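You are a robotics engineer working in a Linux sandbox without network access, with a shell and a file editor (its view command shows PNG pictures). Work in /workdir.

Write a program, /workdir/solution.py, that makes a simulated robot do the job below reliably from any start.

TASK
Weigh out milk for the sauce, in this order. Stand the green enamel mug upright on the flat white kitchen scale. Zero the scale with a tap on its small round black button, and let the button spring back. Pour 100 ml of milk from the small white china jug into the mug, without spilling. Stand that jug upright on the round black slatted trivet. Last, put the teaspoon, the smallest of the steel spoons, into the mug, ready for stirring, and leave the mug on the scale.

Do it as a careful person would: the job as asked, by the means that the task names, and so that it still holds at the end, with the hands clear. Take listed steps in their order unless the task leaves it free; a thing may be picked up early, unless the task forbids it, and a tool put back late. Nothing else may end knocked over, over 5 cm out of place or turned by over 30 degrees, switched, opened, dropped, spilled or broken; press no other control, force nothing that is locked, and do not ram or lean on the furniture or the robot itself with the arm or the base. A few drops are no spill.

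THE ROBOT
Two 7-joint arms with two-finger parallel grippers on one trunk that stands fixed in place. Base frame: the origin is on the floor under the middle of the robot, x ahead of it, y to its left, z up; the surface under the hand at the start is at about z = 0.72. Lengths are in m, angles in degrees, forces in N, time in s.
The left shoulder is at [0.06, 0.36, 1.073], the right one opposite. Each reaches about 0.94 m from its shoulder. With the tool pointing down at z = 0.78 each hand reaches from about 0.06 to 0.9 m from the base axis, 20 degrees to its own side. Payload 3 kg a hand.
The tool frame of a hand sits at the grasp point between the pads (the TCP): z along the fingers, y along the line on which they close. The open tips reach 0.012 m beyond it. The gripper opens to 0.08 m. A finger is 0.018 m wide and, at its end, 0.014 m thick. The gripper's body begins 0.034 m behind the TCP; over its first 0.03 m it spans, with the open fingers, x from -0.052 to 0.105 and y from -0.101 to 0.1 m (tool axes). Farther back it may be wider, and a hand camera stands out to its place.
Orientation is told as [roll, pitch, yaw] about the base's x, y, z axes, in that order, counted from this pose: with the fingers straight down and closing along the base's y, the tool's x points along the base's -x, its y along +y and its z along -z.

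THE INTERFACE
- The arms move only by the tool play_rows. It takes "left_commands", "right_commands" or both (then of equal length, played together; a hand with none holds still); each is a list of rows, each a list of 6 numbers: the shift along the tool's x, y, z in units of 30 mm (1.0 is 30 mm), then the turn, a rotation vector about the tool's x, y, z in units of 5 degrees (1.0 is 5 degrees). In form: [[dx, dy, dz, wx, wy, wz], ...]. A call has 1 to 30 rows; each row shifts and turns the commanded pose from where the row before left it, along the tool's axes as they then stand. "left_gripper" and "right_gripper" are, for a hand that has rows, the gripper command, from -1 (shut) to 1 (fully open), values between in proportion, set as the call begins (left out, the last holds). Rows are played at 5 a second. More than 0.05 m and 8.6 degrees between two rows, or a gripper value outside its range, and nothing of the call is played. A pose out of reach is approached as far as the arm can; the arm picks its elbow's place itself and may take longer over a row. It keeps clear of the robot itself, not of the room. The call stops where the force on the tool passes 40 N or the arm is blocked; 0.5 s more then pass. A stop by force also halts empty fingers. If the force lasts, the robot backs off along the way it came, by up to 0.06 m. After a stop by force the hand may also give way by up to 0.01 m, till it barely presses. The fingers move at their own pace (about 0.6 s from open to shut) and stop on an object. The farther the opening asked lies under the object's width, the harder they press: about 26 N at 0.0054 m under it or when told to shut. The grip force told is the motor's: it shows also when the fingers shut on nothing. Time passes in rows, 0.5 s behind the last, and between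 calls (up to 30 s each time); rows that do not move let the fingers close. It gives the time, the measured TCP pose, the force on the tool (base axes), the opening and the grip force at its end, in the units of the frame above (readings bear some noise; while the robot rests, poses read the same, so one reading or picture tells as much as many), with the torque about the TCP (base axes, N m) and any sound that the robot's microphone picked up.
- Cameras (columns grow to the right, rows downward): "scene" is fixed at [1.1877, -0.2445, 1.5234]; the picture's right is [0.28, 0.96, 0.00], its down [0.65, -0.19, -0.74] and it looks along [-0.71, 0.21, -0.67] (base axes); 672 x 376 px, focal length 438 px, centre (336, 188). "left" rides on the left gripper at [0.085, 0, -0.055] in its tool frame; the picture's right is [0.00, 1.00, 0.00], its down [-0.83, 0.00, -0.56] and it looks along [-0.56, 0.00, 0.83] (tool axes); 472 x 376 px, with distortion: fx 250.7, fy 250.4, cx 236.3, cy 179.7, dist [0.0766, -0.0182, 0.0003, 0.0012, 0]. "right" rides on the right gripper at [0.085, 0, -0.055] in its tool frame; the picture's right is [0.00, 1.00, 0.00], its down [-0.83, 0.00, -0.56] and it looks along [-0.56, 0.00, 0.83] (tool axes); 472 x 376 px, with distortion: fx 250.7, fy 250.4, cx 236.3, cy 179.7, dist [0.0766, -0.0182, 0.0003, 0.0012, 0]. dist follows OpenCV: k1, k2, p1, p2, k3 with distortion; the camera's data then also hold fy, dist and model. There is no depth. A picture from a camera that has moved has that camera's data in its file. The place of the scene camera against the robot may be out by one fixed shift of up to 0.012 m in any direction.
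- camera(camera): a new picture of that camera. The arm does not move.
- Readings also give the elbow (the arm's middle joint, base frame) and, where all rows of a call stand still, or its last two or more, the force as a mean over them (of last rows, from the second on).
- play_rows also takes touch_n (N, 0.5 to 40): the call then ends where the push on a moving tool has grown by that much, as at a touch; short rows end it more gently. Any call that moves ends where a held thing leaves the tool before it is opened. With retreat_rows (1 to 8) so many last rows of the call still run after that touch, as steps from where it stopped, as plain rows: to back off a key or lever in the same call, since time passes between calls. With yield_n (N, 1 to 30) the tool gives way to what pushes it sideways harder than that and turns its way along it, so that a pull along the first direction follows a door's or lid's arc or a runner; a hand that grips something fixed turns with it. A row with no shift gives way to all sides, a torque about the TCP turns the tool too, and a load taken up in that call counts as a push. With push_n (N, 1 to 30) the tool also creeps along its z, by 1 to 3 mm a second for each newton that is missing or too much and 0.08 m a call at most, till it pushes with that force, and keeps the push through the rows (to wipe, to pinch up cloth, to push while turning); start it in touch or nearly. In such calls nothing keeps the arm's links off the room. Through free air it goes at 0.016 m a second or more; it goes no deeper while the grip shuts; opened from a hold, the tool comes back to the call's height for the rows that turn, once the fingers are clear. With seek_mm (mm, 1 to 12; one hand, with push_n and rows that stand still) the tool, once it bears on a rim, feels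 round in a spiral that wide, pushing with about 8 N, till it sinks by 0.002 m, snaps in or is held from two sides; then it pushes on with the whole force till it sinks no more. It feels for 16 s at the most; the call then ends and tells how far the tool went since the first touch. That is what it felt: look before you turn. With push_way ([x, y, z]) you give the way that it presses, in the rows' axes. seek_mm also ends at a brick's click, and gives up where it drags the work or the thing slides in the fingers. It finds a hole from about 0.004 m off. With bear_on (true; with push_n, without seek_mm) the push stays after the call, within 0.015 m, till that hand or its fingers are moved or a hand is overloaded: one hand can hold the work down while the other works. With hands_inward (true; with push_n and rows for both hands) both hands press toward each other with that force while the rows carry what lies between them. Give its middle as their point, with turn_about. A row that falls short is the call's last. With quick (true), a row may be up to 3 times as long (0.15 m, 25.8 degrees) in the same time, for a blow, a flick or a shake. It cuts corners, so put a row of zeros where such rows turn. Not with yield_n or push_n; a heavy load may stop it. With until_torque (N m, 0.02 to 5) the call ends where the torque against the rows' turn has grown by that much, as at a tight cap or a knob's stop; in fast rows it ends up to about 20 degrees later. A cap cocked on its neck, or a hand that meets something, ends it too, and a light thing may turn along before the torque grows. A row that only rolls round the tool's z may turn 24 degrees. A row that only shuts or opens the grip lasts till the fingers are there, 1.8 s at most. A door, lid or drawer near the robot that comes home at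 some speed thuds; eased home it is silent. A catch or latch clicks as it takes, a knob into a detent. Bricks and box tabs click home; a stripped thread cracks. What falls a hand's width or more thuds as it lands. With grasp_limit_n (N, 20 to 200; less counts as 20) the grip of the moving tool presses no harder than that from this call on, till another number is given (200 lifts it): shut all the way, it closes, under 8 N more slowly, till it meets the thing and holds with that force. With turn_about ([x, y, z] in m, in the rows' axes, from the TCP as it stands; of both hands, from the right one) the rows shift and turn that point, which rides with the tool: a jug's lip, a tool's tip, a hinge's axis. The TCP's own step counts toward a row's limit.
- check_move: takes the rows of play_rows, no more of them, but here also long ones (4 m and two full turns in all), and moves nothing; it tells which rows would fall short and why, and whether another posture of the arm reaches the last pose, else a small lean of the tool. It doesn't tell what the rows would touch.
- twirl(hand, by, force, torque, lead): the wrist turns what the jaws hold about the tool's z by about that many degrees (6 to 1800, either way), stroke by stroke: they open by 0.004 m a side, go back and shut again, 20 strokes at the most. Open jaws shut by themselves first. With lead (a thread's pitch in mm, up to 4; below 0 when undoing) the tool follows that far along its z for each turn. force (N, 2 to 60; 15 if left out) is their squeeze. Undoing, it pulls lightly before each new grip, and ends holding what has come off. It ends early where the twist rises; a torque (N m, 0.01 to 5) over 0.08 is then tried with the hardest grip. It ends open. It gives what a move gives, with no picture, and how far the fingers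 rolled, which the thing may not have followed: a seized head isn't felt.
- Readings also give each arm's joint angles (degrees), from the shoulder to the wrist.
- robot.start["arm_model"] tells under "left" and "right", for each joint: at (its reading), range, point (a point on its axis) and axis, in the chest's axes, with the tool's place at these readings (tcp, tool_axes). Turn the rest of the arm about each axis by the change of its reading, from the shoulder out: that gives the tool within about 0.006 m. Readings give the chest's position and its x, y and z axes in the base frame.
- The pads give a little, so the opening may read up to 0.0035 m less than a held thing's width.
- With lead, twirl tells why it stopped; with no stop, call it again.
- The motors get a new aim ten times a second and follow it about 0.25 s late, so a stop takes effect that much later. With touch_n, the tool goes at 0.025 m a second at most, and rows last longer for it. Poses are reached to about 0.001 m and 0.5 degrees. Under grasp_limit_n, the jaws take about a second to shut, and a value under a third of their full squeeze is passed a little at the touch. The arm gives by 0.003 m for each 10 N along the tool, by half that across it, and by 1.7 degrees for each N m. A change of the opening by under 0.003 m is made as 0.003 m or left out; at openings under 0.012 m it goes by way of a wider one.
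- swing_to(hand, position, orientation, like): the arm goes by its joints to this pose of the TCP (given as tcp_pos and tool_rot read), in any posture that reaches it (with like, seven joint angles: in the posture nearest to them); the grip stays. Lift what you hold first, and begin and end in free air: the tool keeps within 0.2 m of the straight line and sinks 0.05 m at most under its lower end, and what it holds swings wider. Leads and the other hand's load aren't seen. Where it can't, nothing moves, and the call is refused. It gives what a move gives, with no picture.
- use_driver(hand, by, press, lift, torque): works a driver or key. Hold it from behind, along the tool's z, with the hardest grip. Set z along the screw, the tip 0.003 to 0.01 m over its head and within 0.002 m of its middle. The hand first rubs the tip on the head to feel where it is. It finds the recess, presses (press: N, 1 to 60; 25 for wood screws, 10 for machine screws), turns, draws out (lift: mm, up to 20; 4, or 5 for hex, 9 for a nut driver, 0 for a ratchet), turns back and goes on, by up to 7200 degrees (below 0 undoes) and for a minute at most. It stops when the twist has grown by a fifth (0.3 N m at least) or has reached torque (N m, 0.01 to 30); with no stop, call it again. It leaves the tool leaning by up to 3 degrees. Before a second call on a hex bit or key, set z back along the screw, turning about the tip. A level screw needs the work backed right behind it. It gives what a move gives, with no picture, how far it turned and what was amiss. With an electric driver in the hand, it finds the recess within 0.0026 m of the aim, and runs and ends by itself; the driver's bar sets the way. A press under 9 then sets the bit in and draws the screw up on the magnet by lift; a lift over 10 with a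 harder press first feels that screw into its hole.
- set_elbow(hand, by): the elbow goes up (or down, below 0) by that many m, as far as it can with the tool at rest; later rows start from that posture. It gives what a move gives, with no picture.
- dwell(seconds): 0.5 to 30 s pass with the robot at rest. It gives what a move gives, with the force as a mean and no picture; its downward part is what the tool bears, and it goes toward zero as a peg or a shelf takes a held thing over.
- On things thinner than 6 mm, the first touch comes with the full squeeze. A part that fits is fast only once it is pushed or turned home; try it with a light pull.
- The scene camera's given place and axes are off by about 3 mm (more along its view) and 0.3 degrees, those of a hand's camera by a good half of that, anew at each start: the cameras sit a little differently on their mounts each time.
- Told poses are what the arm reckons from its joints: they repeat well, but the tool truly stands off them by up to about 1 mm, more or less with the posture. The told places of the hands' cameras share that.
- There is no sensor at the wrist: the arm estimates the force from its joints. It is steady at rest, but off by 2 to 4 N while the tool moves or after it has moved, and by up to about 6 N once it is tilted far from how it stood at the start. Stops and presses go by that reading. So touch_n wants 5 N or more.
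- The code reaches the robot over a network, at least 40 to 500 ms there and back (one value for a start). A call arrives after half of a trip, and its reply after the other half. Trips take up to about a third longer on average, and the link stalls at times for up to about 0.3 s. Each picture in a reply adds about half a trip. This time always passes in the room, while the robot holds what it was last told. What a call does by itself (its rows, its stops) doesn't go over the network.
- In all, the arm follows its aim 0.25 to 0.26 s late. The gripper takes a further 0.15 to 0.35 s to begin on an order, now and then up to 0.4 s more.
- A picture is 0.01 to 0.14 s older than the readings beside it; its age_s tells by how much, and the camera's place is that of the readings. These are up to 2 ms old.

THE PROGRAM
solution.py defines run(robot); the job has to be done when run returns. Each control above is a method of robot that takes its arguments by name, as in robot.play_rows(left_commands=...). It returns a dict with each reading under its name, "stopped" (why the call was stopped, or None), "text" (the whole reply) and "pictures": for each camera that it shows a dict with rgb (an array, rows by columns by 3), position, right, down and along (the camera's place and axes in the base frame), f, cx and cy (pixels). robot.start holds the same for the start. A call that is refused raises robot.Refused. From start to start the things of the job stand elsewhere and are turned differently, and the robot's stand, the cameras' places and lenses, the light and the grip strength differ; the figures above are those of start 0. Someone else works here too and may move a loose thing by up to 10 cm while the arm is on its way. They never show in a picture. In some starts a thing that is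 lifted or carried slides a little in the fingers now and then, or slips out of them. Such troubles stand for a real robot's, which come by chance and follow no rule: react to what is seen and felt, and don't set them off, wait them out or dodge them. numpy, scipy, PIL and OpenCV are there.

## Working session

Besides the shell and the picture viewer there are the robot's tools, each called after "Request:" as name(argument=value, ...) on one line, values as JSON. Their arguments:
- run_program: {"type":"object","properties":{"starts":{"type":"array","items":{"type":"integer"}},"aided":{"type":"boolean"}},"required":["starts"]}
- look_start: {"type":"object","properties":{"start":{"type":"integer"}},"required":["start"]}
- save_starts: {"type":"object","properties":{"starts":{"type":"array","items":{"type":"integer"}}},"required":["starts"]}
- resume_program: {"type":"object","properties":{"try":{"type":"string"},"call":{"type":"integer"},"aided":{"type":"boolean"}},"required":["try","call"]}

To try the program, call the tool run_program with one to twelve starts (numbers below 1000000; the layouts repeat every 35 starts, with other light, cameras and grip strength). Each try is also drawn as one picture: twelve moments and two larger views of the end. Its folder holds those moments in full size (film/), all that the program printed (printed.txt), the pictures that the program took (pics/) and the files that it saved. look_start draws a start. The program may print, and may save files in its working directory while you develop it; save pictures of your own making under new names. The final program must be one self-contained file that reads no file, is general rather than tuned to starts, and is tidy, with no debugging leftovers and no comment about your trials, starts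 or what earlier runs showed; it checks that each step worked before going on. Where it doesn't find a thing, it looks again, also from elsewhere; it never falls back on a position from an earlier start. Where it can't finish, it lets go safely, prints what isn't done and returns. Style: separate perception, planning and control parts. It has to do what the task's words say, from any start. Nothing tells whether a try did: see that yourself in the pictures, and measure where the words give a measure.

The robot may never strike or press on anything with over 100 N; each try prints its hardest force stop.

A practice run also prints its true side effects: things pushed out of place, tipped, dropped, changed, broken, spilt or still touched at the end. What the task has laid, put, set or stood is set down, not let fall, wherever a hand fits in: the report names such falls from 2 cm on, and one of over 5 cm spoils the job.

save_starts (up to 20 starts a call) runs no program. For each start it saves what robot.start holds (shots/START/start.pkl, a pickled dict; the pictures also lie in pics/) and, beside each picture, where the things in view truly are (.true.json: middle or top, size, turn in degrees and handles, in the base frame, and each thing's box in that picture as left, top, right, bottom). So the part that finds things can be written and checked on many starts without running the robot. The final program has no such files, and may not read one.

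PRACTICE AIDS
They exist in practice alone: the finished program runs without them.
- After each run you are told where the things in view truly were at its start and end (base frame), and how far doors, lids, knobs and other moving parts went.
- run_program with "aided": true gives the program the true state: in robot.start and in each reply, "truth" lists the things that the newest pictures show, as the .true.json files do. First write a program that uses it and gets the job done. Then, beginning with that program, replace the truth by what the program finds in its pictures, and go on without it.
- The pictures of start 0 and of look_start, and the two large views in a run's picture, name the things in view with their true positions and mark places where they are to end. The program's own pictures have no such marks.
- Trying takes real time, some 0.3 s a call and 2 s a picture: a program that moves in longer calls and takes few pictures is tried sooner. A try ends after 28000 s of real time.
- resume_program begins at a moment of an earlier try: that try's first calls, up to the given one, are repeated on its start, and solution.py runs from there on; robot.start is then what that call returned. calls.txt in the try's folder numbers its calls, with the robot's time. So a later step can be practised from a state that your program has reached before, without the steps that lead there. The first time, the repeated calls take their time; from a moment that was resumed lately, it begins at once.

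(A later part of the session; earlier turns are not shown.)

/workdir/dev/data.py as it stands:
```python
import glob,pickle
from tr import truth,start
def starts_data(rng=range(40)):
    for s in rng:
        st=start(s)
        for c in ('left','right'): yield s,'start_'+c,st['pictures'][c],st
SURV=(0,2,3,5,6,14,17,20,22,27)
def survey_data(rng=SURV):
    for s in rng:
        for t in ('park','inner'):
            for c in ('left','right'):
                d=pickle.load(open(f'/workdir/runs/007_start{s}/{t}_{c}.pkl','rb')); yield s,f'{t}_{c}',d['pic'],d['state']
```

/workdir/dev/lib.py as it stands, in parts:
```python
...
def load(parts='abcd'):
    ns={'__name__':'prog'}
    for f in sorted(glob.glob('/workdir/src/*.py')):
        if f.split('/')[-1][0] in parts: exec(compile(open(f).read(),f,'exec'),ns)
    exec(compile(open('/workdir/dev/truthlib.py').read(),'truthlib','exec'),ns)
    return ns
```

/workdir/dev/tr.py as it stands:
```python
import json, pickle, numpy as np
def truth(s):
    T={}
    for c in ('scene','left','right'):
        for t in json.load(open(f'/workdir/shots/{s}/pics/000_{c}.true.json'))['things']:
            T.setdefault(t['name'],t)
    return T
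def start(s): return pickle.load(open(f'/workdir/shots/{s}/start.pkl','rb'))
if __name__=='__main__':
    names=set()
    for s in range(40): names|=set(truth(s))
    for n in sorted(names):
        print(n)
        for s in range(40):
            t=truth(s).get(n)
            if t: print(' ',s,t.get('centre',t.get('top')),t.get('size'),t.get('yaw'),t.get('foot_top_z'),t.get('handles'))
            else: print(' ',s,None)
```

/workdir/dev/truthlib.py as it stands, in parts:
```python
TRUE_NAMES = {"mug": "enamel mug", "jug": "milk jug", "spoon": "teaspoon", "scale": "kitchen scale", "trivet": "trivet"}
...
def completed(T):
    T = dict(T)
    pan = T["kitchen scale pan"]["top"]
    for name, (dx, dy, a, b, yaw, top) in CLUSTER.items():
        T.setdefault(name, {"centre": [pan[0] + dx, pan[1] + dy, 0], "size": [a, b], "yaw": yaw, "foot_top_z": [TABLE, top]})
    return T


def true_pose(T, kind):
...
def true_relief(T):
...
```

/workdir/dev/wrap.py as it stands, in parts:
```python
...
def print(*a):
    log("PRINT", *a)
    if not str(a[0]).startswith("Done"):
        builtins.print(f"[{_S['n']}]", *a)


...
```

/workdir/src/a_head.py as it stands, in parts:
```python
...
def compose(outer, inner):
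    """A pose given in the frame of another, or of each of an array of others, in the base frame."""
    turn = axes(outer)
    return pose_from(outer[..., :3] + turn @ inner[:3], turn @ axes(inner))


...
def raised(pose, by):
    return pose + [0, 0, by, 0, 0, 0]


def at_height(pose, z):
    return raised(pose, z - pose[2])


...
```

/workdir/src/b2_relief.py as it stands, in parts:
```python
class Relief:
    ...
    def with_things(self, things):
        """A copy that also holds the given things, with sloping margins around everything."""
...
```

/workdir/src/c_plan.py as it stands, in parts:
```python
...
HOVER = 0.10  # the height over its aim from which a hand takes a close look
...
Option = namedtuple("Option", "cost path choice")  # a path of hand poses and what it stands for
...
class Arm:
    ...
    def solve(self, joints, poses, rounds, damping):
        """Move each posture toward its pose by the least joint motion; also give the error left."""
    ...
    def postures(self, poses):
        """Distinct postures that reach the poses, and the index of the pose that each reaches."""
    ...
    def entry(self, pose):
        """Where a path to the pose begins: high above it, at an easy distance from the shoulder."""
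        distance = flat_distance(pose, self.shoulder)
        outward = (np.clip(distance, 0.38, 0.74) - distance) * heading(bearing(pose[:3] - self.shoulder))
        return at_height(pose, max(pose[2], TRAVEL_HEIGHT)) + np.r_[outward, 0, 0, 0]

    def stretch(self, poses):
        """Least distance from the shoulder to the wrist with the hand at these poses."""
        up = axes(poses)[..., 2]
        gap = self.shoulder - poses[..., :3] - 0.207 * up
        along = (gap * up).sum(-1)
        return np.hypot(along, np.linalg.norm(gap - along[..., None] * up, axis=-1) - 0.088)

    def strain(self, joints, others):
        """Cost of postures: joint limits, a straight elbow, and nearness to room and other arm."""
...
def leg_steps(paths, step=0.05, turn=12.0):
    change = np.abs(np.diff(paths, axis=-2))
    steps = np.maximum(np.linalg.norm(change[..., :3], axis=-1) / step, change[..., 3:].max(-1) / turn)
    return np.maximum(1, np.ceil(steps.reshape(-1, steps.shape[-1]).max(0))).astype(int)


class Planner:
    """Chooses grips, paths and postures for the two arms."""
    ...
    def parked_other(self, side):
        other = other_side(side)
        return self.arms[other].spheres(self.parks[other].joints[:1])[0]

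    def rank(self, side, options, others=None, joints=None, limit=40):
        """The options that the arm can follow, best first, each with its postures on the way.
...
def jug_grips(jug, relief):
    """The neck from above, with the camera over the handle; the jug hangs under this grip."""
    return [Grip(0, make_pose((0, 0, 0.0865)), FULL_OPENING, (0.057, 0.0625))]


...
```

```bash
cd /workdir && cat src/d1_rig.py src/d2_work.py src/d3_job.py
```

```text
# ======================================================================================
# Control
# ======================================================================================

class Rig:
    """The robot's controls in terms of hand poses."""

    ROW_TIME = 0.2
    MAX_ROWS = 30

    def __init__(self, robot):
        self.robot = robot
        self.readings = dict(robot.start)
        self.aims = {side: self.pose(side) for side in SIDES}

    def pose(self, side):
        return np.r_[self.readings[f"{side}_tcp_pos"], self.readings[f"{side}_tool_rot"]]

    def joints(self, side):
        return np.radians(self.readings[f"{side}_joint angles"])

    def width(self, side):
        return self.readings[f"{side}_gripper_width"]

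    def time(self):
        return self.readings["t"]

    def _call(self, control, **arguments):
        reply = getattr(self.robot, control)(**arguments)
        self.readings.update(reply)
        return reply

    def picture(self, side):
        return self._call("camera", camera=side)["pictures"][side]

    def wait(self, seconds):
        self._call("dwell", seconds=seconds)

    def swing(self, side, pose, joints):
        """Go by the joints to a pose in the given posture; tell whether the hand got there."""
        try:
            self._call("swing_to", hand=side, position=pose[:3].tolist(), orientation=wrap(pose[3:]).tolist(),
                       like=np.degrees(joints).tolist())
        except self.robot.Refused:
            return False
        self.aims[side] = self.pose(side)
        return np.linalg.norm(self.aims[side][:3] - pose[:3]) < 0.01

    def set_opening(self, side, opening):
        self._call("play_rows", **{f"{side}_commands": [[0.0] * 6] * 4, f"{side}_gripper": self._order(opening)})
        return self.width(side)

    def move(self, side, *poses, speed=0.2, spin=40.0, opening=None, flowing=False, **guards):
        """Go through the poses, easing into and out of each leg unless flowing; tell whether it ran to its end."""
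        if opening is not None:
            guards[f"{side}_gripper"] = self._order(opening)
        path = unwrapped([self.aims[side], *poses])
        calls = [[]]
        for stretch in [path] if flowing else zip(path, path[1:]):
            for leg in self._legs(stretch, speed, spin):
                if len(calls[-1]) + len(leg) > self.MAX_ROWS:
                    calls.append([])
                calls[-1] += leg
        return all(self._play(side, steps, guards) for steps in calls)

    def tap(self, side, depth, force):
        """Go down slowly till the push has grown by the force, and back off in the same call."""
        sinks = [*np.arange(0.001, depth, 0.001), depth - 0.008, depth - 0.016]
        self._play(side, [raised(self.aims[side], -sink) for sink in sinks], {"touch_n": force, "retreat_rows": 2})

    def _legs(self, path, speed, spin):
        change = np.diff(path, axis=0)
        times = np.maximum(np.linalg.norm(change[:, :3], axis=1) / speed, np.abs(change[:, 3:]).sum(1) / spin) + 1e-6
        pose_at = interp1d(np.r_[0, np.cumsum(times)] / times.sum(), path, axis=0, fill_value="extrapolate")
        rows = times.sum() / self.ROW_TIME
        parts = max(1, int(np.ceil(rows / (self.MAX_ROWS - 3))))
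        count = int(np.ceil(rows / parts)) + (2 if rows > 1.5 else 1)
        pace = np.minimum(np.minimum(np.arange(count), np.arange(count)[::-1]) + 1, 3)
        shares = np.cumsum(pace) / pace.sum()
        return [list(pose_at((part + shares) / parts)) for part in range(parts)]

    def _play(self, side, steps, guards):
        rows = []
        for before, after in zip([self.aims[side]] + steps, steps):
            tool = axes(before) @ TOOL_AXES
            turn = Rotation.from_matrix(tool.T @ axes(after) @ TOOL_AXES).as_rotvec(degrees=True)
            rows.append(np.r_[(after[:3] - before[:3]) @ tool / 0.03, turn / 5].tolist())
        stopped = self._call("play_rows", **{f"{side}_commands": rows}, **guards)["stopped"]
        reached = self.pose(side)
        miss, skew = np.linalg.norm(reached[:3] - steps[-1][:3]), angle_between(reached, steps[-1])
        self.aims[side] = reached if stopped or miss > 0.0035 or skew > 1.5 else steps[-1]
        return not stopped and miss < 0.008 and skew < 4

    @staticmethod
    def _order(opening):
        return float(np.clip(2 * opening / FULL_OPENING - 1, -1, 1))

# A thing in a hand. Hold is the hand's pose in the thing's frame, and looks is that pose as the
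# camera has it; origin is where the thing was taken from.
Load = namedtuple("Load", "side kind grip hold looks origin")
GENTLE = 0.04  # m/s at which things are lifted and lowered


class Worker:
    """Looks for things, takes them, carries them and sets them down, checking each move."""

    # Poses of the left hand, mirrored for the right one, from which the table is searched.
    STATIONS = [(0.45, 0.14, 1.06, 6, 22, 0), (0.56, 0.28, 1.02, 0, 30, 0), (0.42, 0.46, 1.02, 0, 38, 0),
                (0.38, 0.16, 1.02, 0, 40, -30)]
    EASY = 6.5  # a haul that costs more is weighed against one with a stopover

    def __init__(self, robot):
        self.rig, self.planner, self.scene = Rig(robot), Planner(robot.start), Scene()
        self.things = self.scene.things
        self.load = None
        self.camera_offsets, self.first_views = {}, []

    # Looking

    def calibrate(self):
        """Find where the hands' cameras truly sit; the pictures of the start then serve as first views."""
        for side in SIDES:
            picture, hand = self.rig.robot.start["pictures"][side], self.rig.pose(side)
            self.park(side)
            self.camera_offsets[side] = camera_offset(picture, hand, self.rig.picture(side))
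            self.first_views.append(View(picture, hand, FULL_OPENING, self.camera_offsets[side]))

    def _view_of(self, side, picture):
        return View(picture, self.rig.pose(side), self.rig.width(side), self.camera_offsets[side])

    def view(self, side):
        """A new view from a hand, less what the load and the other arm hide."""
        view = self._view_of(side, self.rig.picture(side))
        view.hide({self.load.kind: self._carried()} if self.load else {}, zip(self._spheres(other_side(side)), ARM_RADII))
        return view

    def views_of(self, target, distance=0.24, slant=10):
        """Go to one view of the target after another, for as long as more are asked for."""
        self.free_hands()
        side = min(SIDES, key=lambda side: flat_distance(target, self.planner.arms[side].shoulder))
        for turns in ((0, -25, 25), (45, 70), (-45, -70)):
            plans = self.planner.look(side, target, turns, distance, slant)
            if plans:
                plan = plans[0]
                if not near(self.rig.aims[side], plan.path[-1], 0.015, 5):
                    plan = self.enter(plans)
                    self.rig.move(side, plan.path[-1], opening=FULL_OPENING)
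                yield self.view(side)
                self.planner.failures.append(plan)

    def find_missing(self):
        """Look for what is missing: around its last place, then over the whole table from more and more sides."""
        for kind in [kind for kind in self.things if kind in self.scene.missing]:
            any(self.scene.track(kind, view) for view in self.views_of(self.things[kind][:3], 0.3))
        if not self.scene.missing:
            return
        views, self.first_views = self.first_views, []
        for side in SIDES:
            self.park(side)
        views += [self.view(side) for side in SIDES]
        for station in self.STATIONS:
            for side, arm in self.planner.arms.items():
                self.rig.move(side, np.multiply(station, [1, arm.outward, 1, arm.outward, 1, arm.outward]))
                views.append(self.view(side))
                self.rig.move(side, self.planner.park_pose(side))
            self.scene.find_missing(views, Scene.LIKELY if station is self.STATIONS[-1] else Scene.CLEAR)
            if not self.scene.missing:
                return
        raise Unfinished("cannot find the " + " or the ".join(self.scene.missing))

    def confirm(self, kind, *views, expected=None, turn=14):
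        """Make sure that a thing is where it was thought to be, and refine its pose."""
        expected = self.things[kind] if expected is None else expected
        if not any(self.scene.track(kind, view) for view in views):
            raise Setback(f"the {kind} is not in view")
        if not near(self.things[kind], expected, 0.014, turn):
            raise Setback(f"the {kind} is not where it was")

    def recheck(self, kind, views):
        """Make sure that a thing has not been moved, as far as the views show it."""
        doubts = []
        for view in views:
            in_place = self.scene.in_place(kind, view)
            if in_place:
                return
            if in_place is not None:
                doubts.append(view)
        if doubts:
            self.confirm(kind, *doubts)

    def both_views(self, side):
        """A view from this hand and, if it is asked for, one from the other."""
        return map(self.view, (side, other_side(side)))

    # Moving an empty hand

    def _spheres(self, side):
        return self.planner.arms[side].spheres(self.rig.joints(side)[None])[0]

    def _rise(self, side):
        pose = self.rig.aims[side]
        if pose[2] < TRAVEL_HEIGHT - 0.01:
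            self.rig.move(side, at_height(pose, min(pose[2] + HOVER, TRAVEL_HEIGHT)), self.planner.arms[side].entry(pose))

    def _swing(self, plan):
        """Swing to the start of a plan; tell whether the arm got there."""
        side = plan.side
        postures = self.planner.swings(side, self.rig.joints(side), plan.joints[0], self._spheres(other_side(side)))
        poses = [self.planner.arms[side].pose(posture) for posture in postures[:-1]] + [plan.path[0]]
        return bool(postures) and all(self.rig.swing(side, *stop) for stop in zip(poses, postures))

    def park(self, side):
        park = self.planner.parks[side]
        if np.abs(self.rig.joints(side) - park.joints[0]).max() > 0.15:
            self._rise(side)
            if not self._swing(park):
                hand = self.rig.aims[side]
                self.rig.move(side, np.r_[park.path[0][:2], hand[2:]])
                if not self.rig.swing(side, park.path[0], park.joints[0]):
                    self.rig.move(side, park.path[0])

    def enter(self, plans):
        """Swing to the start of the first plan that can be reached, and give that plan."""
        for plan in plans[:24]:
            if not self.load:
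                self.park(other_side(plan.side))
            self._rise(plan.side)
            if self._swing(plan):
                return plan
            self.park(plan.side)
            if self._swing(plan):
                return plan
            self.planner.failures.append(plan)
        raise Setback("the arms find no way there")

    # Handling things

    def bring(self, kind, goals, suits=lambda plan: True):
        """Bring a thing to the start of one of its goals, by way of a stopover if need be; give the plan."""
        relief = self.scene.relief(without=kind)
        proper_grips, any_grips = GRIPS[kind]

        def onward(thing):
            return self.planner.hauls(kind, thing, proper_grips(thing, relief), goals, relief)

        if self.load:
            plan = self._carry(goals, suits)
            if plan:
                return plan
            self.set_aside(self.planner.stopovers(onward, self._carried(), relief))
        thing = self.things[kind]
        plans = onward(thing)
        if not plans or plans[0].cost > self.EASY:
            stops = self.planner.stopovers(onward, thing, relief)
            detours = self.planner.hauls(kind, thing, any_grips(thing, relief), lambda *_: stops, relief)
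            if detours and (not plans or detours[0].cost + 2 < plans[0].cost):
                self._pick(kind, detours)
                self.set_aside(stops)
                plans = onward(self.things[kind])
        self._pick(kind, plans)
        plan = self._carry(goals, suits)
        if not plan:
            raise Setback(f"the {kind} has to be taken anew")
        return plan

    def _pick(self, kind, plans):
        plan = self.enter(plans)
        side, grip, planned = plan.side, plan.choice, self.things[kind]
        self.planner.failures.append(plan)  # till the fingers hold the thing
        for height, speed in ((HOVER, 0.2), (0.035, 0.1)):
            above = raised(compose(self.things[kind], grip.hand), height)
            arrived = self.rig.move(side, above, speed=speed, opening=grip.opening)
            self.confirm(kind, self.view(side), expected=planned, turn=30)
            if not arrived:
                raise Setback(f"the hand did not get to the {kind}")
        grasp = compose(self.things[kind], grip.hand)
        self.rig.move(side, grasp, speed=0.025, touch_n=8)
        if not (near(self.rig.pose(side), grasp, 0.004, 3)
                and grip.widths[0] <= self.rig.set_opening(side, 0) <= grip.widths[1]):
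            self._let_go(side, grip.opening)
            raise Setback(f"the fingers missed the {kind}")
        self.planner.failures.pop()
        looks = fit_hold(kind, self.view(side), self.rig.pose(side), grip.hand, 0.02)
        self.load = Load(side, kind, grip, grip.hand, looks.pose if looks.score > Scene.LIKELY[kind] else grip.hand,
                         self.things[kind])
        self.move_load(raised(grasp, Relief.CLEARANCE))

    def _carried(self):
        return compose(self.rig.pose(self.load.side), invert(self.load.hold))

    def move_load(self, *poses, speed=GENTLE, spin=35):
        """Move the hand with its load, make sure that the load came along, and see how it sits now."""
        side, kind, grip, hold, looks, _ = self.load
        arrived = self.rig.move(side, *poses, speed=speed, spin=spin, flowing=True)
        if not arrived:
            self.rig.wait(1.0)
        view = self._view_of(side, self.rig.picture(side))
        self.things[kind] = self._carried()
        if self.rig.width(side) < 0.6 * grip.widths[0]:
            self.release(at_height(make_pose(self.things[kind][:3], yaw=self.things[kind][5]), TABLE), grip.opening)
            self.scene.missing.append(kind)
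            raise Setback(f"the {kind} slipped out")
        seen = fit_hold(kind, view, self.rig.pose(side), looks, 0.15)
        if seen.score > Scene.LIKELY[kind]:
            self.load = self.load._replace(hold=compose(compose(hold, invert(looks)), seen.pose), looks=seen.pose)
        if not arrived:
            raise Setback(f"the {kind} did not get through")

    def holds_well(self):
        return near(self.load.hold, self.load.grip.hand, 0.009, 7)

    def _carry(self, goals, suits=lambda plan: True):
        """Carry the load to the start of a goal, planning anew whenever it slides; give the plan, if any."""
        for _ in range(6):
            side, kind, _, hold, *_ = self.load
            plans = self.planner.deliver(side, kind, self.rig.aims[side], hold, self.rig.joints(side),
                                         goals(side, hold), self.scene.relief(without=kind))
            plan = next(filter(suits, plans), None)
            if not plan:
                break
            lift, *route, arrival = plan.path[1:Relief.ROUTE_LEGS + 3]
            for poses, speed in (([lift], GENTLE), (route, 2 * GENTLE), ([arrival], GENTLE)):
                if not near(poses[-1], self.rig.aims[side], 0.003, 1):
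                    self.move_load(*poses, speed=speed)
                if not near(self.load.hold, hold, 0.002, 2):
                    break
            else:
                return plan
        return None

    def free_hands(self):
        if self.load:
            self.set_aside()

    def set_aside(self, stops=()):
        """Stand the load on the bare table: at one of the stops, or else near where it came from."""
        side, kind, *_, origin = self.load
        spots = sorted(self.scene.relief(without=kind).free_spots(0.07), key=lambda spot: flat_distance(spot, origin))
        anywhere = [standing_goal(spot, origin[5] + turn, 10 * flat_distance(spot, origin))
                    for spot, turn in product(spots[:36:3], range(0, 360, 45))]
        plan = self._carry(lambda *_: stops) or self._carry(lambda *_: anywhere)
        if not plan:
            self.move_load(self.planner.arms[side].entry(self.rig.aims[side]))
            plan = self._carry(lambda *_: anywhere)
        if not plan:
            raise Unfinished(f"there is no place for the {kind}")
        self.set_down(plan.choice.poses[-1])

    def stand_on(self, base, kind, goals):
        """Stand a thing on the scale or the trivet, after a last look that it is still there."""
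        plan = self.bring(kind, lambda *_: goals)
        self.recheck(base, self.both_views(plan.side))
        self.set_down(plan.choice.poses[-1])

    def set_down(self, rest):
        """Lower the load till it stands, let go, and see that it stands there."""
        side, kind, grip, hold, *_ = self.load
        self.rig.move(side, compose(raised(rest, 0.012), hold), speed=0.025, touch_n=8)
        self.rig.move(side, compose(raised(rest, -0.003 if kind == "spoon" else -0.009), hold), speed=0.008, touch_n=6)
        self.release(rest, grip.opening)
        view = self.view(side)
        self.confirm(kind, view)
        self.scene.carver.add(view, self.things)

    def release(self, rest, opening):
        side, self.things[self.load.kind] = self.load.side, rest
        self.load = None
        self._let_go(side, opening)

    def _let_go(self, side, opening):
        self.rig.set_opening(side, opening)
        clear = compose(self.rig.aims[side], make_pose(0.035 * UP))
        self.rig.move(side, clear, raised(clear, HOVER - 0.035), speed=0.08)


class Job:
    """The steps of the job, each checked before the next begins."""

    ATTEMPTS = 8
    ENOUGH = MILK_GRAMS - 3
    GRAMS_PER_DEGREE = 5.5  # the most that a degree of tilt lets out
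    RUN_ON = 2.0  # s for which milk goes on running at a steady tilt
    CUT_OFF = 0.8  # s from a picture till tilting back has stopped the flow

    def __init__(self, robot):
        self.worker, self.display = Worker(robot), Display()
        self.rig, self.planner, self.scene = self.worker.rig, self.worker.planner, self.worker.scene
        self.things = self.scene.things
        self.tap_force = 7.0
        self.milk = 0
        self.blind_posts = []  # places from which the display could not be read
        self.spoon_given = False
        self.steps = {"stand the mug on the scale": self.stand_mug, "zero the scale": self.zero_scale,
                      "pour 100 ml of milk": self.pour_milk, "stand the jug on the trivet": self.stand_jug,
                      "put the teaspoon into the mug": self.put_spoon, "see that all is in place": self.check_all}

    def do(self):
        self.worker.calibrate()
        for name, step in list(self.steps.items()):
            self._persist(step)
            del self.steps[name]
            print("Done:", name)

    def _persist(self, step):
        for _ in range(self.ATTEMPTS):
            try:
                self.worker.find_missing()
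                return step()
            except Setback as setback:
                print(f"Trying again: {setback}.")
        raise Unfinished("it went wrong too often")

    def clear_hands(self):
        """Set down whatever is still held and take both hands away."""
        for _ in range(3):
            with suppress(Setback, Unfinished):
                self.worker.free_hands()
        if self.worker.load:
            side, _, grip, *_ = self.worker.load
            self.rig.move(side, at_height(self.rig.aims[side], TABLE), speed=0.025, touch_n=8)
            self.worker.release(None, grip.opening)
        for side in SIDES:
            self.worker.park(side)

    def _weigh(self):
        """Read the scale aslant, clear of the ceiling's glare, and see that the mug is where it was."""
        for view in self.worker.views_of(to_world(self.things["scale"], [-0.02, 0, 0.03]), slant=40):
            self.worker.confirm("scale", view)
            self.worker.confirm("mug", view)
            self.scene.carver.add(view, self.things)
            grams = self.display.read(view, self.things["scale"])
            if grams is not None:
                return grams
        raise Setback("the scale's display cannot be read")

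    def _weigh_mug(self, distance=0.018, angle=35):
        """Stand the mug on the scale, unless it is that near its place there, and read the scale."""
        goals = mug_goals(self.things["scale"], self.planner.shoulders)
        if self.worker.load or not any(near(self.things["mug"], goal.poses[-1], distance, angle) for goal in goals):
            self.worker.stand_on("scale", "mug", goals)
        return self._weigh()

    def stand_mug(self):
        if self._weigh_mug() < 20:
            raise Setback("the scale does not bear the mug")

    def zero_scale(self):
        self._weigh_mug()
        relief, planned = self.scene.relief(), self.things["scale"]
        plan = self.worker.enter(sorted((plan for side in SIDES for plan in self.planner.tap(side, planned, relief)),
                                        key=lambda plan: plan.cost))
        side, touch = plan.side, compose(invert(planned), plan.path[-1])
        self.rig.move(side, raised(plan.path[-1], HOVER), opening=0)
        view = self.worker.view(side)
        self.worker.confirm("scale", view)
        self.worker.recheck("mug", [view])
        if self.rig.move(side, raised(compose(self.things["scale"], touch), 0.007), speed=0.025, touch_n=8):
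            self.rig.tap(side, 0.018, self.tap_force)
        self.rig.move(side, raised(self.rig.aims[side], HOVER - 0.01), speed=0.1)
        if abs(self._weigh()) > 1:
            self.tap_force = min(self.tap_force + 4, 24)
            raise Setback("the scale does not show zero")

    def pour_milk(self):
        def goals(side, hold):
            arm = self.planner.arms[side]
            far = arm.stretch(make_pose(self.things["trivet"][:3] + 0.15 * UP)) > Planner.MAX_STRETCH
            return [goal._replace(cost=goal.cost + 3 * far) for goal in pour_goals(self.things["mug"], hold, arm.shoulder)]

        def posts(pour):
            return [plan for plan in self.planner.watch(pour, self.things["scale"], self.things["mug"])
                    if all(np.linalg.norm(plan.path[-1][:3] - blind[:3]) > 0.04 for blind in self.blind_posts)]

        self.worker.free_hands()
        self.milk = self._weigh_mug()
        if self.milk < self.ENOUGH:
            pour = self.worker.bring("jug", goals, suits=lambda plan: self.worker.holds_well() and posts(plan))
            while self.milk < self.ENOUGH:
                post = self.worker.enter(posts(pour))
                try:
                    self.rig.move(post.side, *post.path[1:], speed=0.12, opening=FULL_OPENING)
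                    if not self._pour_watched(pour.choice.poses[0], post.side):
                        self.blind_posts.append(post.path[-1])
                finally:
                    self.rig.move(post.side, *post.path[1::-1], speed=0.12)
                    self.worker.park(post.side)

    def _pour_watched(self, ready, observer):
        """Pour till the scale shows enough, and right the jug; tell whether the scale could be read."""
        if not self._read_milk(observer):
            return False
        tilt = POUR_TILTS[0]
        try:
            while self.milk < self.ENOUGH:
                for tilt in self._tilts(observer, tilt):
                    self._tilt_jug(ready[5], tilt, 12)
                    if not self.worker.holds_well():
                        raise Setback("the jug has slid in the fingers")
                tilt = max(tilt - 10, POUR_TILTS[0])
                self._tilt_jug(ready[5], tilt, 30)
                self.rig.wait(1.5)
                if not self._read_milk(observer):
                    return False
            return True
        finally:
            if self.worker.load:
                self._tilt_jug(ready[5], POUR_TILTS[0], 30)
                self.worker.move_load(compose(ready, self.worker.load.hold), spin=20)

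    def _tilts(self, observer, tilt):
        """The tilts to go through, in steps that shrink as the scale nears the mark."""
        readings = [(self.rig.time(), self.milk)]
        while tilt <= MAX_TILT:
            yield tilt
            if not (self._read_milk(observer) or self._read_milk(observer)):
                return
            readings.append((self.rig.time(), self.milk))
            seconds, grams = np.subtract(readings[-1], readings[-2])
            rate = max(0.0, grams / seconds)
            if self.milk + rate * self.CUT_OFF >= MILK_GRAMS - 1.5:
                return
            step = 0.7 * (MILK_GRAMS - self.milk - rate * self.RUN_ON) / self.GRAMS_PER_DEGREE
            tilt += np.clip(step, 0.5 if rate == 0 else 0, 3)
        raise Unfinished("the jug has run dry")

    def _tilt_jug(self, yaw, tilt, spin):
        side, _, _, hold, *_ = self.worker.load
        now = compose(self.rig.aims[side], invert(hold))[4]
        tilts = [step for step in POUR_TILTS if min(now, tilt) + 3 < step < max(now, tilt) - 3][::1 if tilt > now else -1]
        path = [compose(pour_pose(self.things["mug"], yaw, step, hold), hold) for step in tilts + [tilt]]
        self.worker.move_load(*path, speed=0.06, spin=spin)

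    def _read_milk(self, observer):
        """See that the mug is in place and update the weight of the milk; tell whether it was legible."""
        view = self.worker.view(observer)
        if self.scene.in_place("mug", view) is False:
            self.scene.missing.append("mug")
            raise Setback("the mug is not under the jug")
        grams = self.display.read(view, self.things["scale"])
        if grams is None or not -3 <= grams - self.milk <= 35:
            return False
        self.milk = grams
        return True

    def stand_jug(self):
        trivet = self.things["trivet"]
        if self.worker.load or flat_distance(self.things["jug"], trivet) > TRIVET_RADIUS - 0.04:
            self.worker.stand_on("trivet", "jug", trivet_goals(trivet))

    def put_spoon(self):
        self.worker.free_hands()
        self._weigh_mug(0.07, 180)
        if not self.spoon_given:
            plan = self.worker.bring("spoon", lambda side, hold: spoon_goals(self.things["mug"], hold))
            self.worker.recheck("mug", self.worker.both_views(plan.side))
            rest = plan.choice.poses[-1]
            self.rig.move(plan.side, compose(rest, self.worker.load.hold), speed=0.025, touch_n=6)
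            if self.rig.pose(plan.side)[2] > compose(rest, self.worker.load.hold)[2] + 0.035:
                self.worker.move_load(compose(plan.choice.poses[0], self.worker.load.hold))
                raise Setback("the spoon did not go into the mug")
            self.worker.release(rest, 0.024)
            self.spoon_given = True
        if self._weigh() < self.milk + 5:
            self.spoon_given = False
            self.scene.missing.append("spoon")
            raise Setback("the scale does not bear the spoon")

    def check_all(self):
        self.worker.free_hands()
        self.stand_jug()
        for view in self.worker.views_of(self.things["jug"][:3] + 0.05 * UP):
            self.worker.recheck("trivet", [view])
            return self.worker.confirm("jug", view)
        raise Setback("the jug cannot be seen")


def run(robot):
    job = Job(robot)
    try:
        job.do()
    except (Unfinished, robot.Refused) as reason:
        print(f"Stopped: {reason}. Not done: {'; '.join(job.steps)}.")
    finally:
        job.clear_hands()
```

```bash
cd /workdir/dev && cat > t_l11.py <<'EOF'
import sys,time; from lib import load
globals().update(load('abc'))
from data import *
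np.set_printoptions(precision=3,suppress=True,linewidth=200)
s=int(sys.argv[1])
T=completed(truth(s)); st=start(s)
P=Planner(st); th={k:true_pose(T,k) for k in TRUE_NAMES}
for k,v in th.items(): print(k,v)
base=true_relief(T)
def rel(*ex): return base.with_things({k:v for k,v in th.items() if k not in ex})
r=rel('jug')
g=jug_grips(th['jug'],r)[0]; grasp=compose(th['jug'],g.hand)
for side,arm in P.arms.items():
    path=np.array([arm.entry(grasp),raised(grasp,HOVER),grasp])
    print(side,'stretch',arm.stretch(path))
    j,o=arm.postures(path[:1]); print(len(j),np.sort(arm.strain(j,P.parked_other(side)))[:5])
    j,o=arm.postures(path[2:]); sr=arm.strain(j,P.parked_other(side)); print(len(j),np.sort(sr)[:5], np.degrees(j[np.argsort(sr)[:3]]) if len(j) else None)
    print([p.cost for p in P.rank(side,[Option(0,path,g)])])
EOF
OMP_NUM_THREADS=1 python t_l11.py 11
```

```text
mug [  0.293   0.069   0.72    0.      0.    -26.   ]
jug [   0.28    -0.324    0.72     0.       0.    -101.   ]
spoon [  0.418   0.213   0.72    0.      0.    -58.   ]
scale [0.625 0.095 0.72  0.    0.    0.   ]
trivet [ 0.44 -0.31  0.72  0.    0.    0.  ]
left stretch [0.645 0.632 0.633]
12 [39.576 39.596 39.601 39.607 39.634]
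13 [38.502 38.562 38.568 38.604 38.654] [[ 31.431  71.44   60.442  79.492 -64.224  66.311  -0.495]
 [ 40.929  60.02   42.348  81.153 -44.576  56.239  -6.872]
 [ 42.039  59.125  40.565  81.324 -42.663  55.447  -7.642]]
[]
right stretch [0.321 0.14  0.147]
11 [0.017 0.027 1.118 2.44  4.805]
4 [0.242 0.425 0.799 4.426] [[ -19.115   12.044   38.833  158.459  147.811  -14.216  -28.511]
 [  41.368   12.434  -43.731  159.213 -143.505  -14.48  -116.298]
 [ -28.171   13.143   50.665  160.47   137.167  -14.988  -15.407]]
[]
```

Request:
look_start(start=11)

```text
t: 0.0
left_tcp_pos: [0.5307, 0.2016, 1.0553]
left_tool_rot: [0.0, 0.0, -0.2]
left_force: [0.0, 0.0, 0.0]
left_moment: [0.0, 0.0, 0.0]
left_gripper_width: 0.08
left_grasp_force: 0.1
left_joint angles: [13.4, -7.6, 5.1, 129.8, 0.8, 57.9, 17.9]
left_elbow: [0.0968, 0.3441, 1.3971]
right_tcp_pos: [0.5803, -0.3202, 1.119]
right_tool_rot: [0.0, -0.1, 0.0]
right_force: [0.0, 0.0, 0.0]
right_moment: [0.0, 0.0, 0.0]
right_gripper_width: 0.08
right_grasp_force: 0.1
right_joint angles: [0.7, -6.4, 3.5, 118.8, 0.4, 67.5, 4.1]
right_elbow: [0.1071, -0.3541, 1.3962]
chest position: [0.0001, 0.0, 1.073]
chest axes: [[1.0, 0.0, 0.0], [0.0, 1.0, 0.0], [0.0, 0.0, 1.0]]
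pictures: runs/015_start11/pics/000_scene.png, runs/015_start11/pics/000_right.png, runs/015_start11/pics/000_left.png
```

```bash
cd /workdir/dev && cat >> t_l11.py <<'EOF'
side='right'; arm=P.arms[side]
path=np.array([arm.entry(grasp),raised(grasp,HOVER),grasp]); print(path)
j,o=arm.postures(path[:1]); oth=P.parked_other(side)
for k in np.argsort(arm.strain(j,oth))[:6]:
    q=j[k:k+1]; print('start',np.degrees(q[0]).round(0),arm.strain(q,oth))
    for leg,steps in enumerate(leg_steps(path[None])):
        for sh in np.arange(1,steps+1)/steps:
            p=path[leg]*(1-sh)+path[leg+1]*sh
            q,e=arm.solve(q,p[None],3,0.005)
            print('   ',leg,np.degrees(q[0]).round(0),e.round(4),arm.strain(q,oth).round(1))
print(np.degrees(arm.low),np.degrees(arm.high))
EOF
OMP_NUM_THREADS=1 python t_l11.py 11 | tail -n +14; ls ../runs | tail -30 | tr '\n' ' '; ls ../runs | grep -c .
```

```text
4 [0.242 0.425 0.799 4.426] [[ -19.115   12.044   38.833  158.459  147.811  -14.216  -28.511]
 [  41.368   12.434  -43.731  159.213 -143.505  -14.48  -116.298]
 [ -28.171   13.143   50.665  160.47   137.167  -14.988  -15.407]]
[]
[[   0.435   -0.299    1.       0.       0.    -101.   ]
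 [   0.28    -0.324    0.906    0.       0.    -101.   ]
 [   0.28    -0.324    0.806    0.      -0.    -101.   ]]
start [-13. -26.  23. 154.  13.  50. 100.] [0.017]
    0 [-11. -31.  23. 162.  16.  48.  99.] [0.] [1.7]
    0 [ -9. -37.  22. 170.  18.  46.  97.] [0.] [8.2]
    0 [ -5. -43.  22. 174.  21.  45.  97.] [0.031] [13.]
    0 [ -1. -57.  22. 174.  24.  50.  97.] [0.104] [13.]
    1 [  2. -49.  25. 174.  31.  39.  96.] [0.15] [13.]
    1 [  4. -27.  28. 174.  41.  19.  90.] [0.144] [13.]
start [-18. -27.  28. 154.  16.  51.  98.] [0.027]
    0 [-15. -32.  27. 162.  19.  48.  96.] [0.] [1.6]
    0 [-12. -38.  26. 170.  22.  47.  95.] [0.] [8.]
    0 [ -8. -44.  26. 174.  25.  46.  94.] [0.029] [13.]
    0 [ -3. -57.  26. 174.  28.  51.  94.] [0.099] [13.]
    1 [  0. -48.  30. 174.  36.  39.  93.] [0.139] [13.]
    1 [  0. -24.  34. 174.  48.  17.  85.] [0.122] [13.]
start [-38. -34.  48. 153.  30.  56.  87.] [1.118]
    0 [-33. -39.  46. 161.  34.  54.  84.] [0.] [2.5]
    0 [-28. -44.  45. 169.  38.  53.  83.] [0.] [7.9]
    0 [-22. -50.  44. 174.  42.  53.  82.] [0.015] [14.1]
    0 [-13. -60.  44. 174.  46.  57.  84.] [0.07] [13.2]
    1 [-13. -47.  53. 174.  59.  44.  80.] [0.097] [13.2]
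    1 [-30. -16.  68. 174.  73.  16.  66.] [0.078] [13.]
start [ 138.   37. -129.  153.   33.   57.   84.] [2.44]
    0 [ 144.   41. -131.  161.   37.   56.   82.] [0.] [3.8]
    0 [ 149.   46. -132.  168.   41.   55.   81.] [0.] [9.]
    0 [ 155.   52. -133.  174.   45.   54.   80.] [0.012] [15.2]
    0 [ 164.   61. -133.  174.   49.   58.   82.] [0.065] [13.9]
    1 [ 163.   48. -122.  174.   63.   45.   77.] [0.091] [13.9]
    1 [ 142.   19. -102.  174.   78.   19.   63.] [0.069] [13.1]
start [ 13. -24.  -4. 155.  -2.  49. 112.] [4.805]
    0 [ 13. -29.  -4. 163.  -3.  46. 112.] [0.] [5.1]
    0 [ 12. -35.  -4. 171.  -3.  44. 113.] [0.] [8.8]
    0 [ 12. -42.  -4. 174.  -4.  43. 113.] [0.037] [13.]
    0 [ 11. -56.  -4. 174.  -4.  48. 113.] [0.117] [13.]
    1 [ 10. -52.  -4. 174.  -6.  39. 113.] [0.179] [13.]
    1 [  9. -39.  -5. 174.  -8.  24. 114.] [0.207] [13.]
start [ 15. -24.  -6. 155.  -3.  49. 113.] [5.333]
    0 [ 14. -29.  -5. 163.  -4.  46. 113.] [0.] [5.7]
    0 [ 14. -35.  -5. 171.  -4.  44. 113.] [0.] [8.8]
    0 [ 13. -42.  -5. 174.  -5.  43. 114.] [0.037] [13.]
    0 [ 12. -56.  -5. 174.  -6.  48. 113.] [0.117] [13.]
    1 [ 11. -52.  -6. 174.  -8.  39. 114.] [0.178] [13.]
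    1 [  9. -39.  -7. 174. -10.  23. 115.] [0.205] [13.]
[-164.  -99. -164.    6. -164.  -33. -209.] [164.  99. 164. 174. 164. 179. 119.]
011_start9 012_start0 012_start13 012_start24 012_start9 013_start37 013_start38 013_start40 013_start41 013_start43 013_start50 013_start52 013_start55 013_start58 013_start60 013_start62 013_start68 014_start37 014_start38 014_start40 014_start41 014_start43 014_start50 014_start52 014_start55 014_start58 014_start60 014_start62 014_start68 015_start11 53
```

```bash
cd /workdir/dev && cat t_block.py | head -40; cat >> t_l11.py <<'EOF'
print('-----')
path=np.array([at_height(grasp,1.0),raised(grasp,HOVER),grasp]); print(path)
j,o=arm.postures(path[:1]); oth=P.parked_other(side)
for k in np.argsort(arm.strain(j,oth))[:6]:
    q=j[k:k+1]; print('start',np.degrees(q[0]).round(0),arm.strain(q,oth))
    for leg,steps in enumerate(leg_steps(path[None])):
        for sh in np.arange(1,steps+1)/steps:
            p=path[leg]*(1-sh)+path[leg+1]*sh
            q,e=arm.solve(q,p[None],3,0.005)
            print('   ',leg,np.degrees(q[0]).round(0),e.round(4),arm.strain(q,oth).round(1))
EOF
OMP_NUM_THREADS=1 python t_l11.py 11 | sed -n '/-----/,$p'
```

```text
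from runlib import *
qs={'left':[], 'right':[]}
for f in glob.glob('/workdir/runs/01[0-4]*/log.txt'):
    L=open(f).read().splitlines()
    for i,l in enumerate(L):
        m=re.match(r'\[ *(\d+) +[\d.]+\] (play_rows|swing_to) (left|right) .*-> (\[[^\]]*\]).* q (\[[^\]]*\])(.*)',l)
        if m:
            short=i+1<len(L) and 'move short' in L[i+1] and 'STOP' not in l
            qs[m[3]].append((np.radians(eval(m[5])),short,f.split('/')[-2],m[1],eval(m[4])))
P=Planner(_st) if False else None
for s in SIDES:
    Q=np.array([q[0] for q in qs[s]]); c=ARMS[s].spheres(Q); o=ARMS[other_side(s)].shoulder
    post=(np.hypot(c[...,0],c[...,1])-ARM_RADII).min(1)
    col=(np.sqrt((c[...,0]-o[0])**2+(c[...,1]-o[1])**2+np.maximum(0,c[...,2]-o[2])**2)-ARM_RADII).min(1)
    sh=np.array([q[1] for q in qs[s]])
    print(s,len(Q),'ok post',np.sort(post[~sh])[:12].round(3),'ok col',np.sort(col[~sh])[:12].round(3))
    for i in np.flatnonzero(sh): print('  short',qs[s][i][2:],np.degrees(Q[i]).round(),'post',post[i].round(3),'col',col[i].round(3),'wrist',c[i,-8].round(2),'elbow',c[i,-2].round(2))
    for i in np.argsort(post)[:6]: print('  lowpost',sh[i],qs[s][i][2:],post[i].round(3),c[i,-8].round(2),c[i,-2].round(2))
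    for i in np.argsort(col)[:6]: print('  lowcol',sh[i],qs[s][i][2:],col[i].round(3),c[i,-8].round(2),c[i,-2].round(2))
-----
[[   0.28    -0.324    1.       0.       0.    -101.   ]
 [   0.28    -0.324    0.906    0.       0.    -101.   ]
 [   0.28    -0.324    0.806    0.      -0.    -101.   ]]
start [-34. -83.  46. 174.  46.  88.  71.] [30.09]
    0 [-31. -81.  55. 174.  55.  82.  71.] [0.029] [27.8]
    0 [-28. -77.  67. 174.  67.  76.  71.] [0.059] [26.5]
    1 [-32. -68.  82. 174.  83.  68.  67.] [0.075] [29.6]
    1 [-44. -62. 100. 174.  99.  62.  59.] [0.045] [40.8]
```

View /workdir/runs/015_start11/pics/000_scene.png

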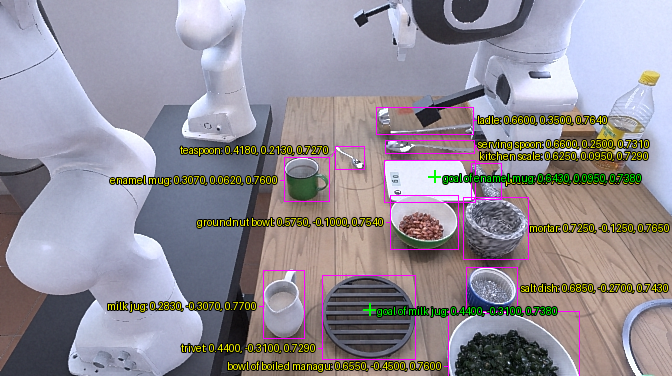

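```bash
cd /workdir/dev && OMP_NUM_THREADS=1 python t_block.py 2>&1 | cut -c1-230; grep -h -B1 -A2 -i "refus" ../runs/014_start{41,52}/log.txt | cut -c1-300 | head -40
```

```text
left 3055 ok post [0.074 0.08  0.09  0.097 0.097 0.101 0.102 0.105 0.106 0.107 0.107 0.11 ] ok col [0.155 0.161 0.165 0.166 0.167 0.171 0.191 0.192 0.196 0.202 0.202 0.205]
  short ('012_start9', '180', [0.3909, -0.3386, 0.9162, 0.0, 0.0, -139.6]) [ 44.  58.  38.  60. -33.  71. -62.] post 0.188 col 0.205 wrist [ 0.37 -0.26  1.13] elbow [0.24 0.11 1.19]
  short ('012_start9', '182', [0.3907, -0.3385, 0.9159, 0.0, 0.0, -139.7]) [ 44.  58.  38.  60. -33.  71. -62.] post 0.188 col 0.205 wrist [ 0.37 -0.26  1.13] elbow [0.24 0.11 1.19]
  short ('012_start9', '183', [0.3907, -0.3385, 0.9159, 0.0, 0.0, -139.7]) [ 44.  58.  38.  60. -33.  71. -62.] post 0.188 col 0.205 wrist [ 0.37 -0.26  1.13] elbow [0.24 0.11 1.19]
  short ('012_start9', '184', [0.3907, -0.3385, 0.9159, 0.0, 0.0, -139.7]) [ 44.  58.  38.  60. -33.  71. -62.] post 0.188 col 0.205 wrist [ 0.37 -0.26  1.13] elbow [0.24 0.11 1.19]
  short ('013_start60', '189', [0.3051, -0.3183, 1.1134, -10.0, -2.6, -158.9]) [ 58.  59.  46.  26. -35. 112. -82.] post 0.104 col 0.202 wrist [ 0.3  -0.27  1.33] elbow [0.17 0.07 1.19]
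  short ('013_start60', '191', [0.3044, -0.3178, 1.1225, -9.3, -2.7, -158.9]) [ 58.  58.  45.  24. -34. 112. -82.] post 0.105 col 0.221 wrist [ 0.31 -0.26  1.35] elbow [0.17 0.08 1.19]
  lowpost False ('014_start68', '188', [0.4353, 0.4202, 1.0005, 0.0, 10.3, 116.6]) 0.074 [0.37 0.38 1.21] [0.08 0.13 1.31]
  lowpost False ('014_start68', '200', [0.5428, 0.3213, 0.8946, 0.1, -16.9, 92.3]) 0.08 [0.46 0.22 1.08] [0.13 0.09 1.24]
  lowpost False ('013_start52', '340', [0.2589, -0.0993, 1.131, -0.2, 19.9, -176.5]) 0.09 [ 0.21 -0.02  1.33] [0.23 0.37 1.35]
  lowpost False ('013_start60', '221', [0.3038, 0.1239, 0.7345, -0.1, 19.8, 60.1]) 0.097 [0.28 0.13 0.96] [0.1  0.14 1.31]
  lowpost False ('013_start60', '222', [0.3038, 0.1239, 0.7345, -0.1, 19.8, 60.1]) 0.097 [0.28 0.13 0.96] [0.1  0.14 1.31]
  lowpost False ('013_start52', '339', [0.2594, -0.099, 1.0012, -0.2, 19.9, -176.5]) 0.101 [ 0.22 -0.02  1.21] [0.23 0.34 1.35]
  lowcol False ('013_start60', '182', [0.3143, -0.3361, 0.8247, 0.0, -0.2, -159.9]) 0.155 [ 0.31 -0.25  1.03] [0.26 0.12 1.16]
  lowcol False ('013_start60', '177', [0.3143, -0.336, 0.8495, 0.1, -0.3, -159.9]) 0.161 [ 0.31 -0.25  1.06] [0.26 0.12 1.17]
  lowcol False ('013_start60', '181', [0.3144, -0.336, 0.8247, 0.0, -0.2, -159.9]) 0.165 [ 0.32 -0.25  1.03] [0.27 0.12 1.16]
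  lowcol False ('013_start60', '180', [0.3138, -0.3359, 0.8364, 0.1, -0.3, -159.9]) 0.166 [ 0.32 -0.25  1.04] [0.26 0.12 1.17]
  lowcol False ('013_start60', '175', [0.3147, -0.3362, 0.9264, 0.0, -0.3, -159.9]) 0.167 [ 0.31 -0.25  1.14] [0.25 0.13 1.21]
  lowcol False ('013_start60', '183', [0.3148, -0.3359, 0.9249, 0.1, -0.2, -159.9]) 0.171 [ 0.32 -0.25  1.13] [0.25 0.13 1.21]
right 1368 ok post [0.067 0.069 0.105 0.109 0.109 0.114 0.114 0.117 0.117 0.132 0.134 0.134] ok col [0.083 0.095 0.095 0.097 0.1   0.1   0.116 0.125 0.13  0.131 0.131 0.131]
  short ('014_start41', '263', [0.2305, 0.3266, 0.9542, -0.1, 10.0, 177.8]) [ 29.  72.  84.  83. -81.  90. -67.] post 0.195 col 0.09 wrist [0.22 0.25 1.17] elbow [ 0.29 -0.14  1.16]
  short ('014_start41', '277', [0.2257, 0.3268, 0.9669, 0.2, 10.0, 175.4]) [ 31.  63.  76.  83. -70.  85. -66.] post 0.182 col 0.085 wrist [0.22 0.25 1.18] elbow [ 0.27 -0.14  1.2 ]
  short ('014_start41', '291', [0.2255, 0.3276, 0.9673, -0.2, 9.9, 174.9]) [ 31.  63.  76.  83. -70.  84. -66.] post 0.182 col 0.085 wrist [0.22 0.25 1.18] elbow [ 0.27 -0.14  1.2 ]
  short ('014_start52', '279', [0.3011, 0.348, 0.9564, 0.1, 20.1, 172.1]) [ 35.  69.  76.  71. -84.  91. -69.] post 0.196 col 0.125 wrist [0.25 0.27 1.16] elbow [ 0.26 -0.12  1.17]
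  short ('014_start52', '311', [0.3015, 0.3479, 0.9558, -0.1, 19.9, 171.8]) [ 36.  65.  70.  72. -78.  88. -69.] post 0.191 col 0.123 wrist [0.25 0.27 1.16] elbow [ 0.26 -0.12  1.18]
  short ('011_start24', '44', [0.5414, 0.1419, 0.7778, -18.1, 9.9, 60.3]) [ 18.  66.  48.  78. -68.  74.  20.] post 0.275 col 0.371 wrist [0.49 0.12 1.  ] elbow [ 0.34 -0.21  1.15]
  short ('011_start24', '45', [0.5439, 0.141, 0.8526, -18.0, 13.7, 60.0]) [ 18.  61.  51.  76. -63.  83.  16.] post 0.273 col 0.365 wrist [0.49 0.13 1.07] elbow [ 0.33 -0.21  1.18]
  short ('011_start24', '56', [0.5417, 0.1423, 0.778, -18.2, 10.1, 60.6]) [ 18.  66.  48.  78. -68.  74.  20.] post 0.275 col 0.371 wrist [0.49 0.12 1.  ] elbow [ 0.34 -0.21  1.15]
  short ('011_start24', '57', [0.5449, 0.14, 0.8522, -18.1, 13.8, 60.1]) [ 17.  61.  51.  76. -63.  83.  16.] post 0.275 col 0.376 wrist [0.5  0.13 1.07] elbow [ 0.33 -0.21  1.18]
  lowpost False ('011_start24', '133', [0.2795, 0.1318, 0.9997, -0.2, 54.2, -165.3]) 0.067 [0.16 0.03 1.16] [ 0.07 -0.28  1.39]
  lowpost False ('011_start24', '130', [0.2787, 0.1327, 1.0, -0.1, 54.2, -165.2]) 0.069 [0.16 0.03 1.16] [ 0.08 -0.28  1.39]
  lowpost False ('014_start60', '288', [0.2753, 0.0441, 0.9999, 0.1, 20.0, 119.9]) 0.105 [0.22 0.02 1.22] [ 0.09 -0.3   1.39]
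  lowpost False ('014_start60', '291', [0.2746, 0.044, 0.7703, -0.3, 20.1, 119.6]) 0.109 [0.23 0.03 0.99] [ 0.14 -0.16  1.32]
  lowpost False ('014_start60', '289', [0.2751, 0.0438, 0.8351, 0.2, 20.0, 119.8]) 0.109 [0.23 0.02 1.05] [ 0.13 -0.21  1.35]
  lowpost False ('014_start60', '296', [0.2751, 0.0446, 0.7559, -0.3, 20.0, 119.6]) 0.114 [0.24 0.02 0.97] [ 0.15 -0.16  1.31]
  lowcol False ('014_start41', '290', [0.2262, 0.3269, 1.0, -0.2, 9.9, 174.9]) 0.083 [0.2  0.24 1.2 ] [ 0.19 -0.14  1.28]
  lowcol True ('014_start41', '291', [0.2255, 0.3276, 0.9673, -0.2, 9.9, 174.9]) 0.085 [0.22 0.25 1.18] [ 0.27 -0.14  1.2 ]
  lowcol True ('014_start41', '277', [0.2257, 0.3268, 0.9669, 0.2, 10.0, 175.4]) 0.085 [0.22 0.25 1.18] [ 0.27 -0.14  1.2 ]
  lowcol True ('014_start41', '263', [0.2305, 0.3266, 0.9542, -0.1, 10.0, 177.8]) 0.09 [0.22 0.25 1.17] [ 0.29 -0.14  1.16]
  lowcol False ('014_start41', '293', [0.2262, 0.3278, 0.9998, -0.2, 9.9, 174.9]) 0.095 [0.22 0.25 1.21] [ 0.26 -0.15  1.21]
  lowcol False ('014_start41', '279', [0.2249, 0.3264, 1.0, 0.1, 10.0, 175.4]) 0.095 [0.22 0.25 1.21] [ 0.26 -0.15  1.21]
[228  389.7] swing_to left 0 {} -> [0.3596, 0.45, 1.13, -20.0, 13.9, 0.1] w 0.0801 g 0.1 F [1.4, 0.2, -1.1] q [-7, -32, -15, 139, 7, 92, -17] 
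[229  389.7] swing_to REFUSED it found no way there; nothing moved
[230  389.7] swing_to REFUSED it found no way there; nothing moved
[231  389.7] swing_to REFUSED it found no way there; nothing moved
[232  389.7] swing_to REFUSED it found no way there; nothing moved
[233  389.7] swing_to REFUSED it found no way there; nothing moved
[234  389.7] swing_to REFUSED it found no way there; nothing moved
[235  389.7] swing_to REFUSED it found no way there; nothing moved
[236  389.7] swing_to REFUSED it found no way there; nothing moved
[237  389.7] swing_to REFUSED it found no way there; nothing moved
[238  389.7] swing_to REFUSED it found no way there; nothing moved
[239  389.7] swing_to REFUSED it found no way there; nothing moved
[240  389.7] swing_to REFUSED it found no way there; nothing moved
[241  389.7] swing_to REFUSED it found no way there; nothing moved
[242  389.7] swing_to REFUSED it found no way there; nothing moved
[243  389.7] swing_to REFUSED it found no way there; nothing moved
[244  389.7] swing_to REFUSED it found no way there; nothing moved
[245  389.7] swing_to REFUSED it found no way there; nothing moved
[246  389.7] swing_to REFUSED it found no way there; nothing moved
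[246  389.7] PRINT Trying again: the arms find no way there.
[247  394.9] swing_to left 0 {} -> [0.6179, 0.0885, 1.0001, 0.0, 24.2, -26.2] w 0.0801 g 0.1 F [0.4, 0.7, 0.3] q [-14, 49, 60, 78, -34, 99, 20] 
--
[259  415.0] swing_to left 0 {} -> [0.3599, 0.45, 1.1299, -20.0, 14.2, 0.1] w 0.0801 g 0.0 F [0.9, 0.4, -1.1] q [-7, -32, -15, 138, 7, 92, -17] 
[260  415.0] swing_to REFUSED it found no way there; nothing moved
[261  415.0] swing_to REFUSED it found no way there; nothing moved
[262  415.0] swing_to REFUSED it found no way there; nothing moved
[263  415.0] swing_to REFUSED it found no way there; nothing moved
[264  415.0] swing_to REFUSED it found no way there; nothing moved
[265  415.0] swing_to REFUSED it found no way there; nothing moved
[266  415.0] swing_to REFUSED it found no way there; nothing moved
[267  415.0] swing_to REFUSED it found no way there; nothing moved
[268  415.0] swing_to REFUSED it found no way there; nothing moved
[269  415.0] swing_to REFUSED it found no way there; nothing moved
[270  415.0] swing_to REFUSED it found no way there; nothing moved
[271  415.0] swing_to REFUSED it found no way there; nothing moved
[272  415.0] swing_to REFUSED it found no way there; nothing moved
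[273  415.0] swing_to REFUSED it found no way there; nothing moved
[274  415.0] swing_to REFUSED it found no way there; nothing moved
[275  415.0] swing_to REFUSED it found no way there; nothing moved
[276  415.0] swing_to REFUSED it found no way there; nothing moved
```

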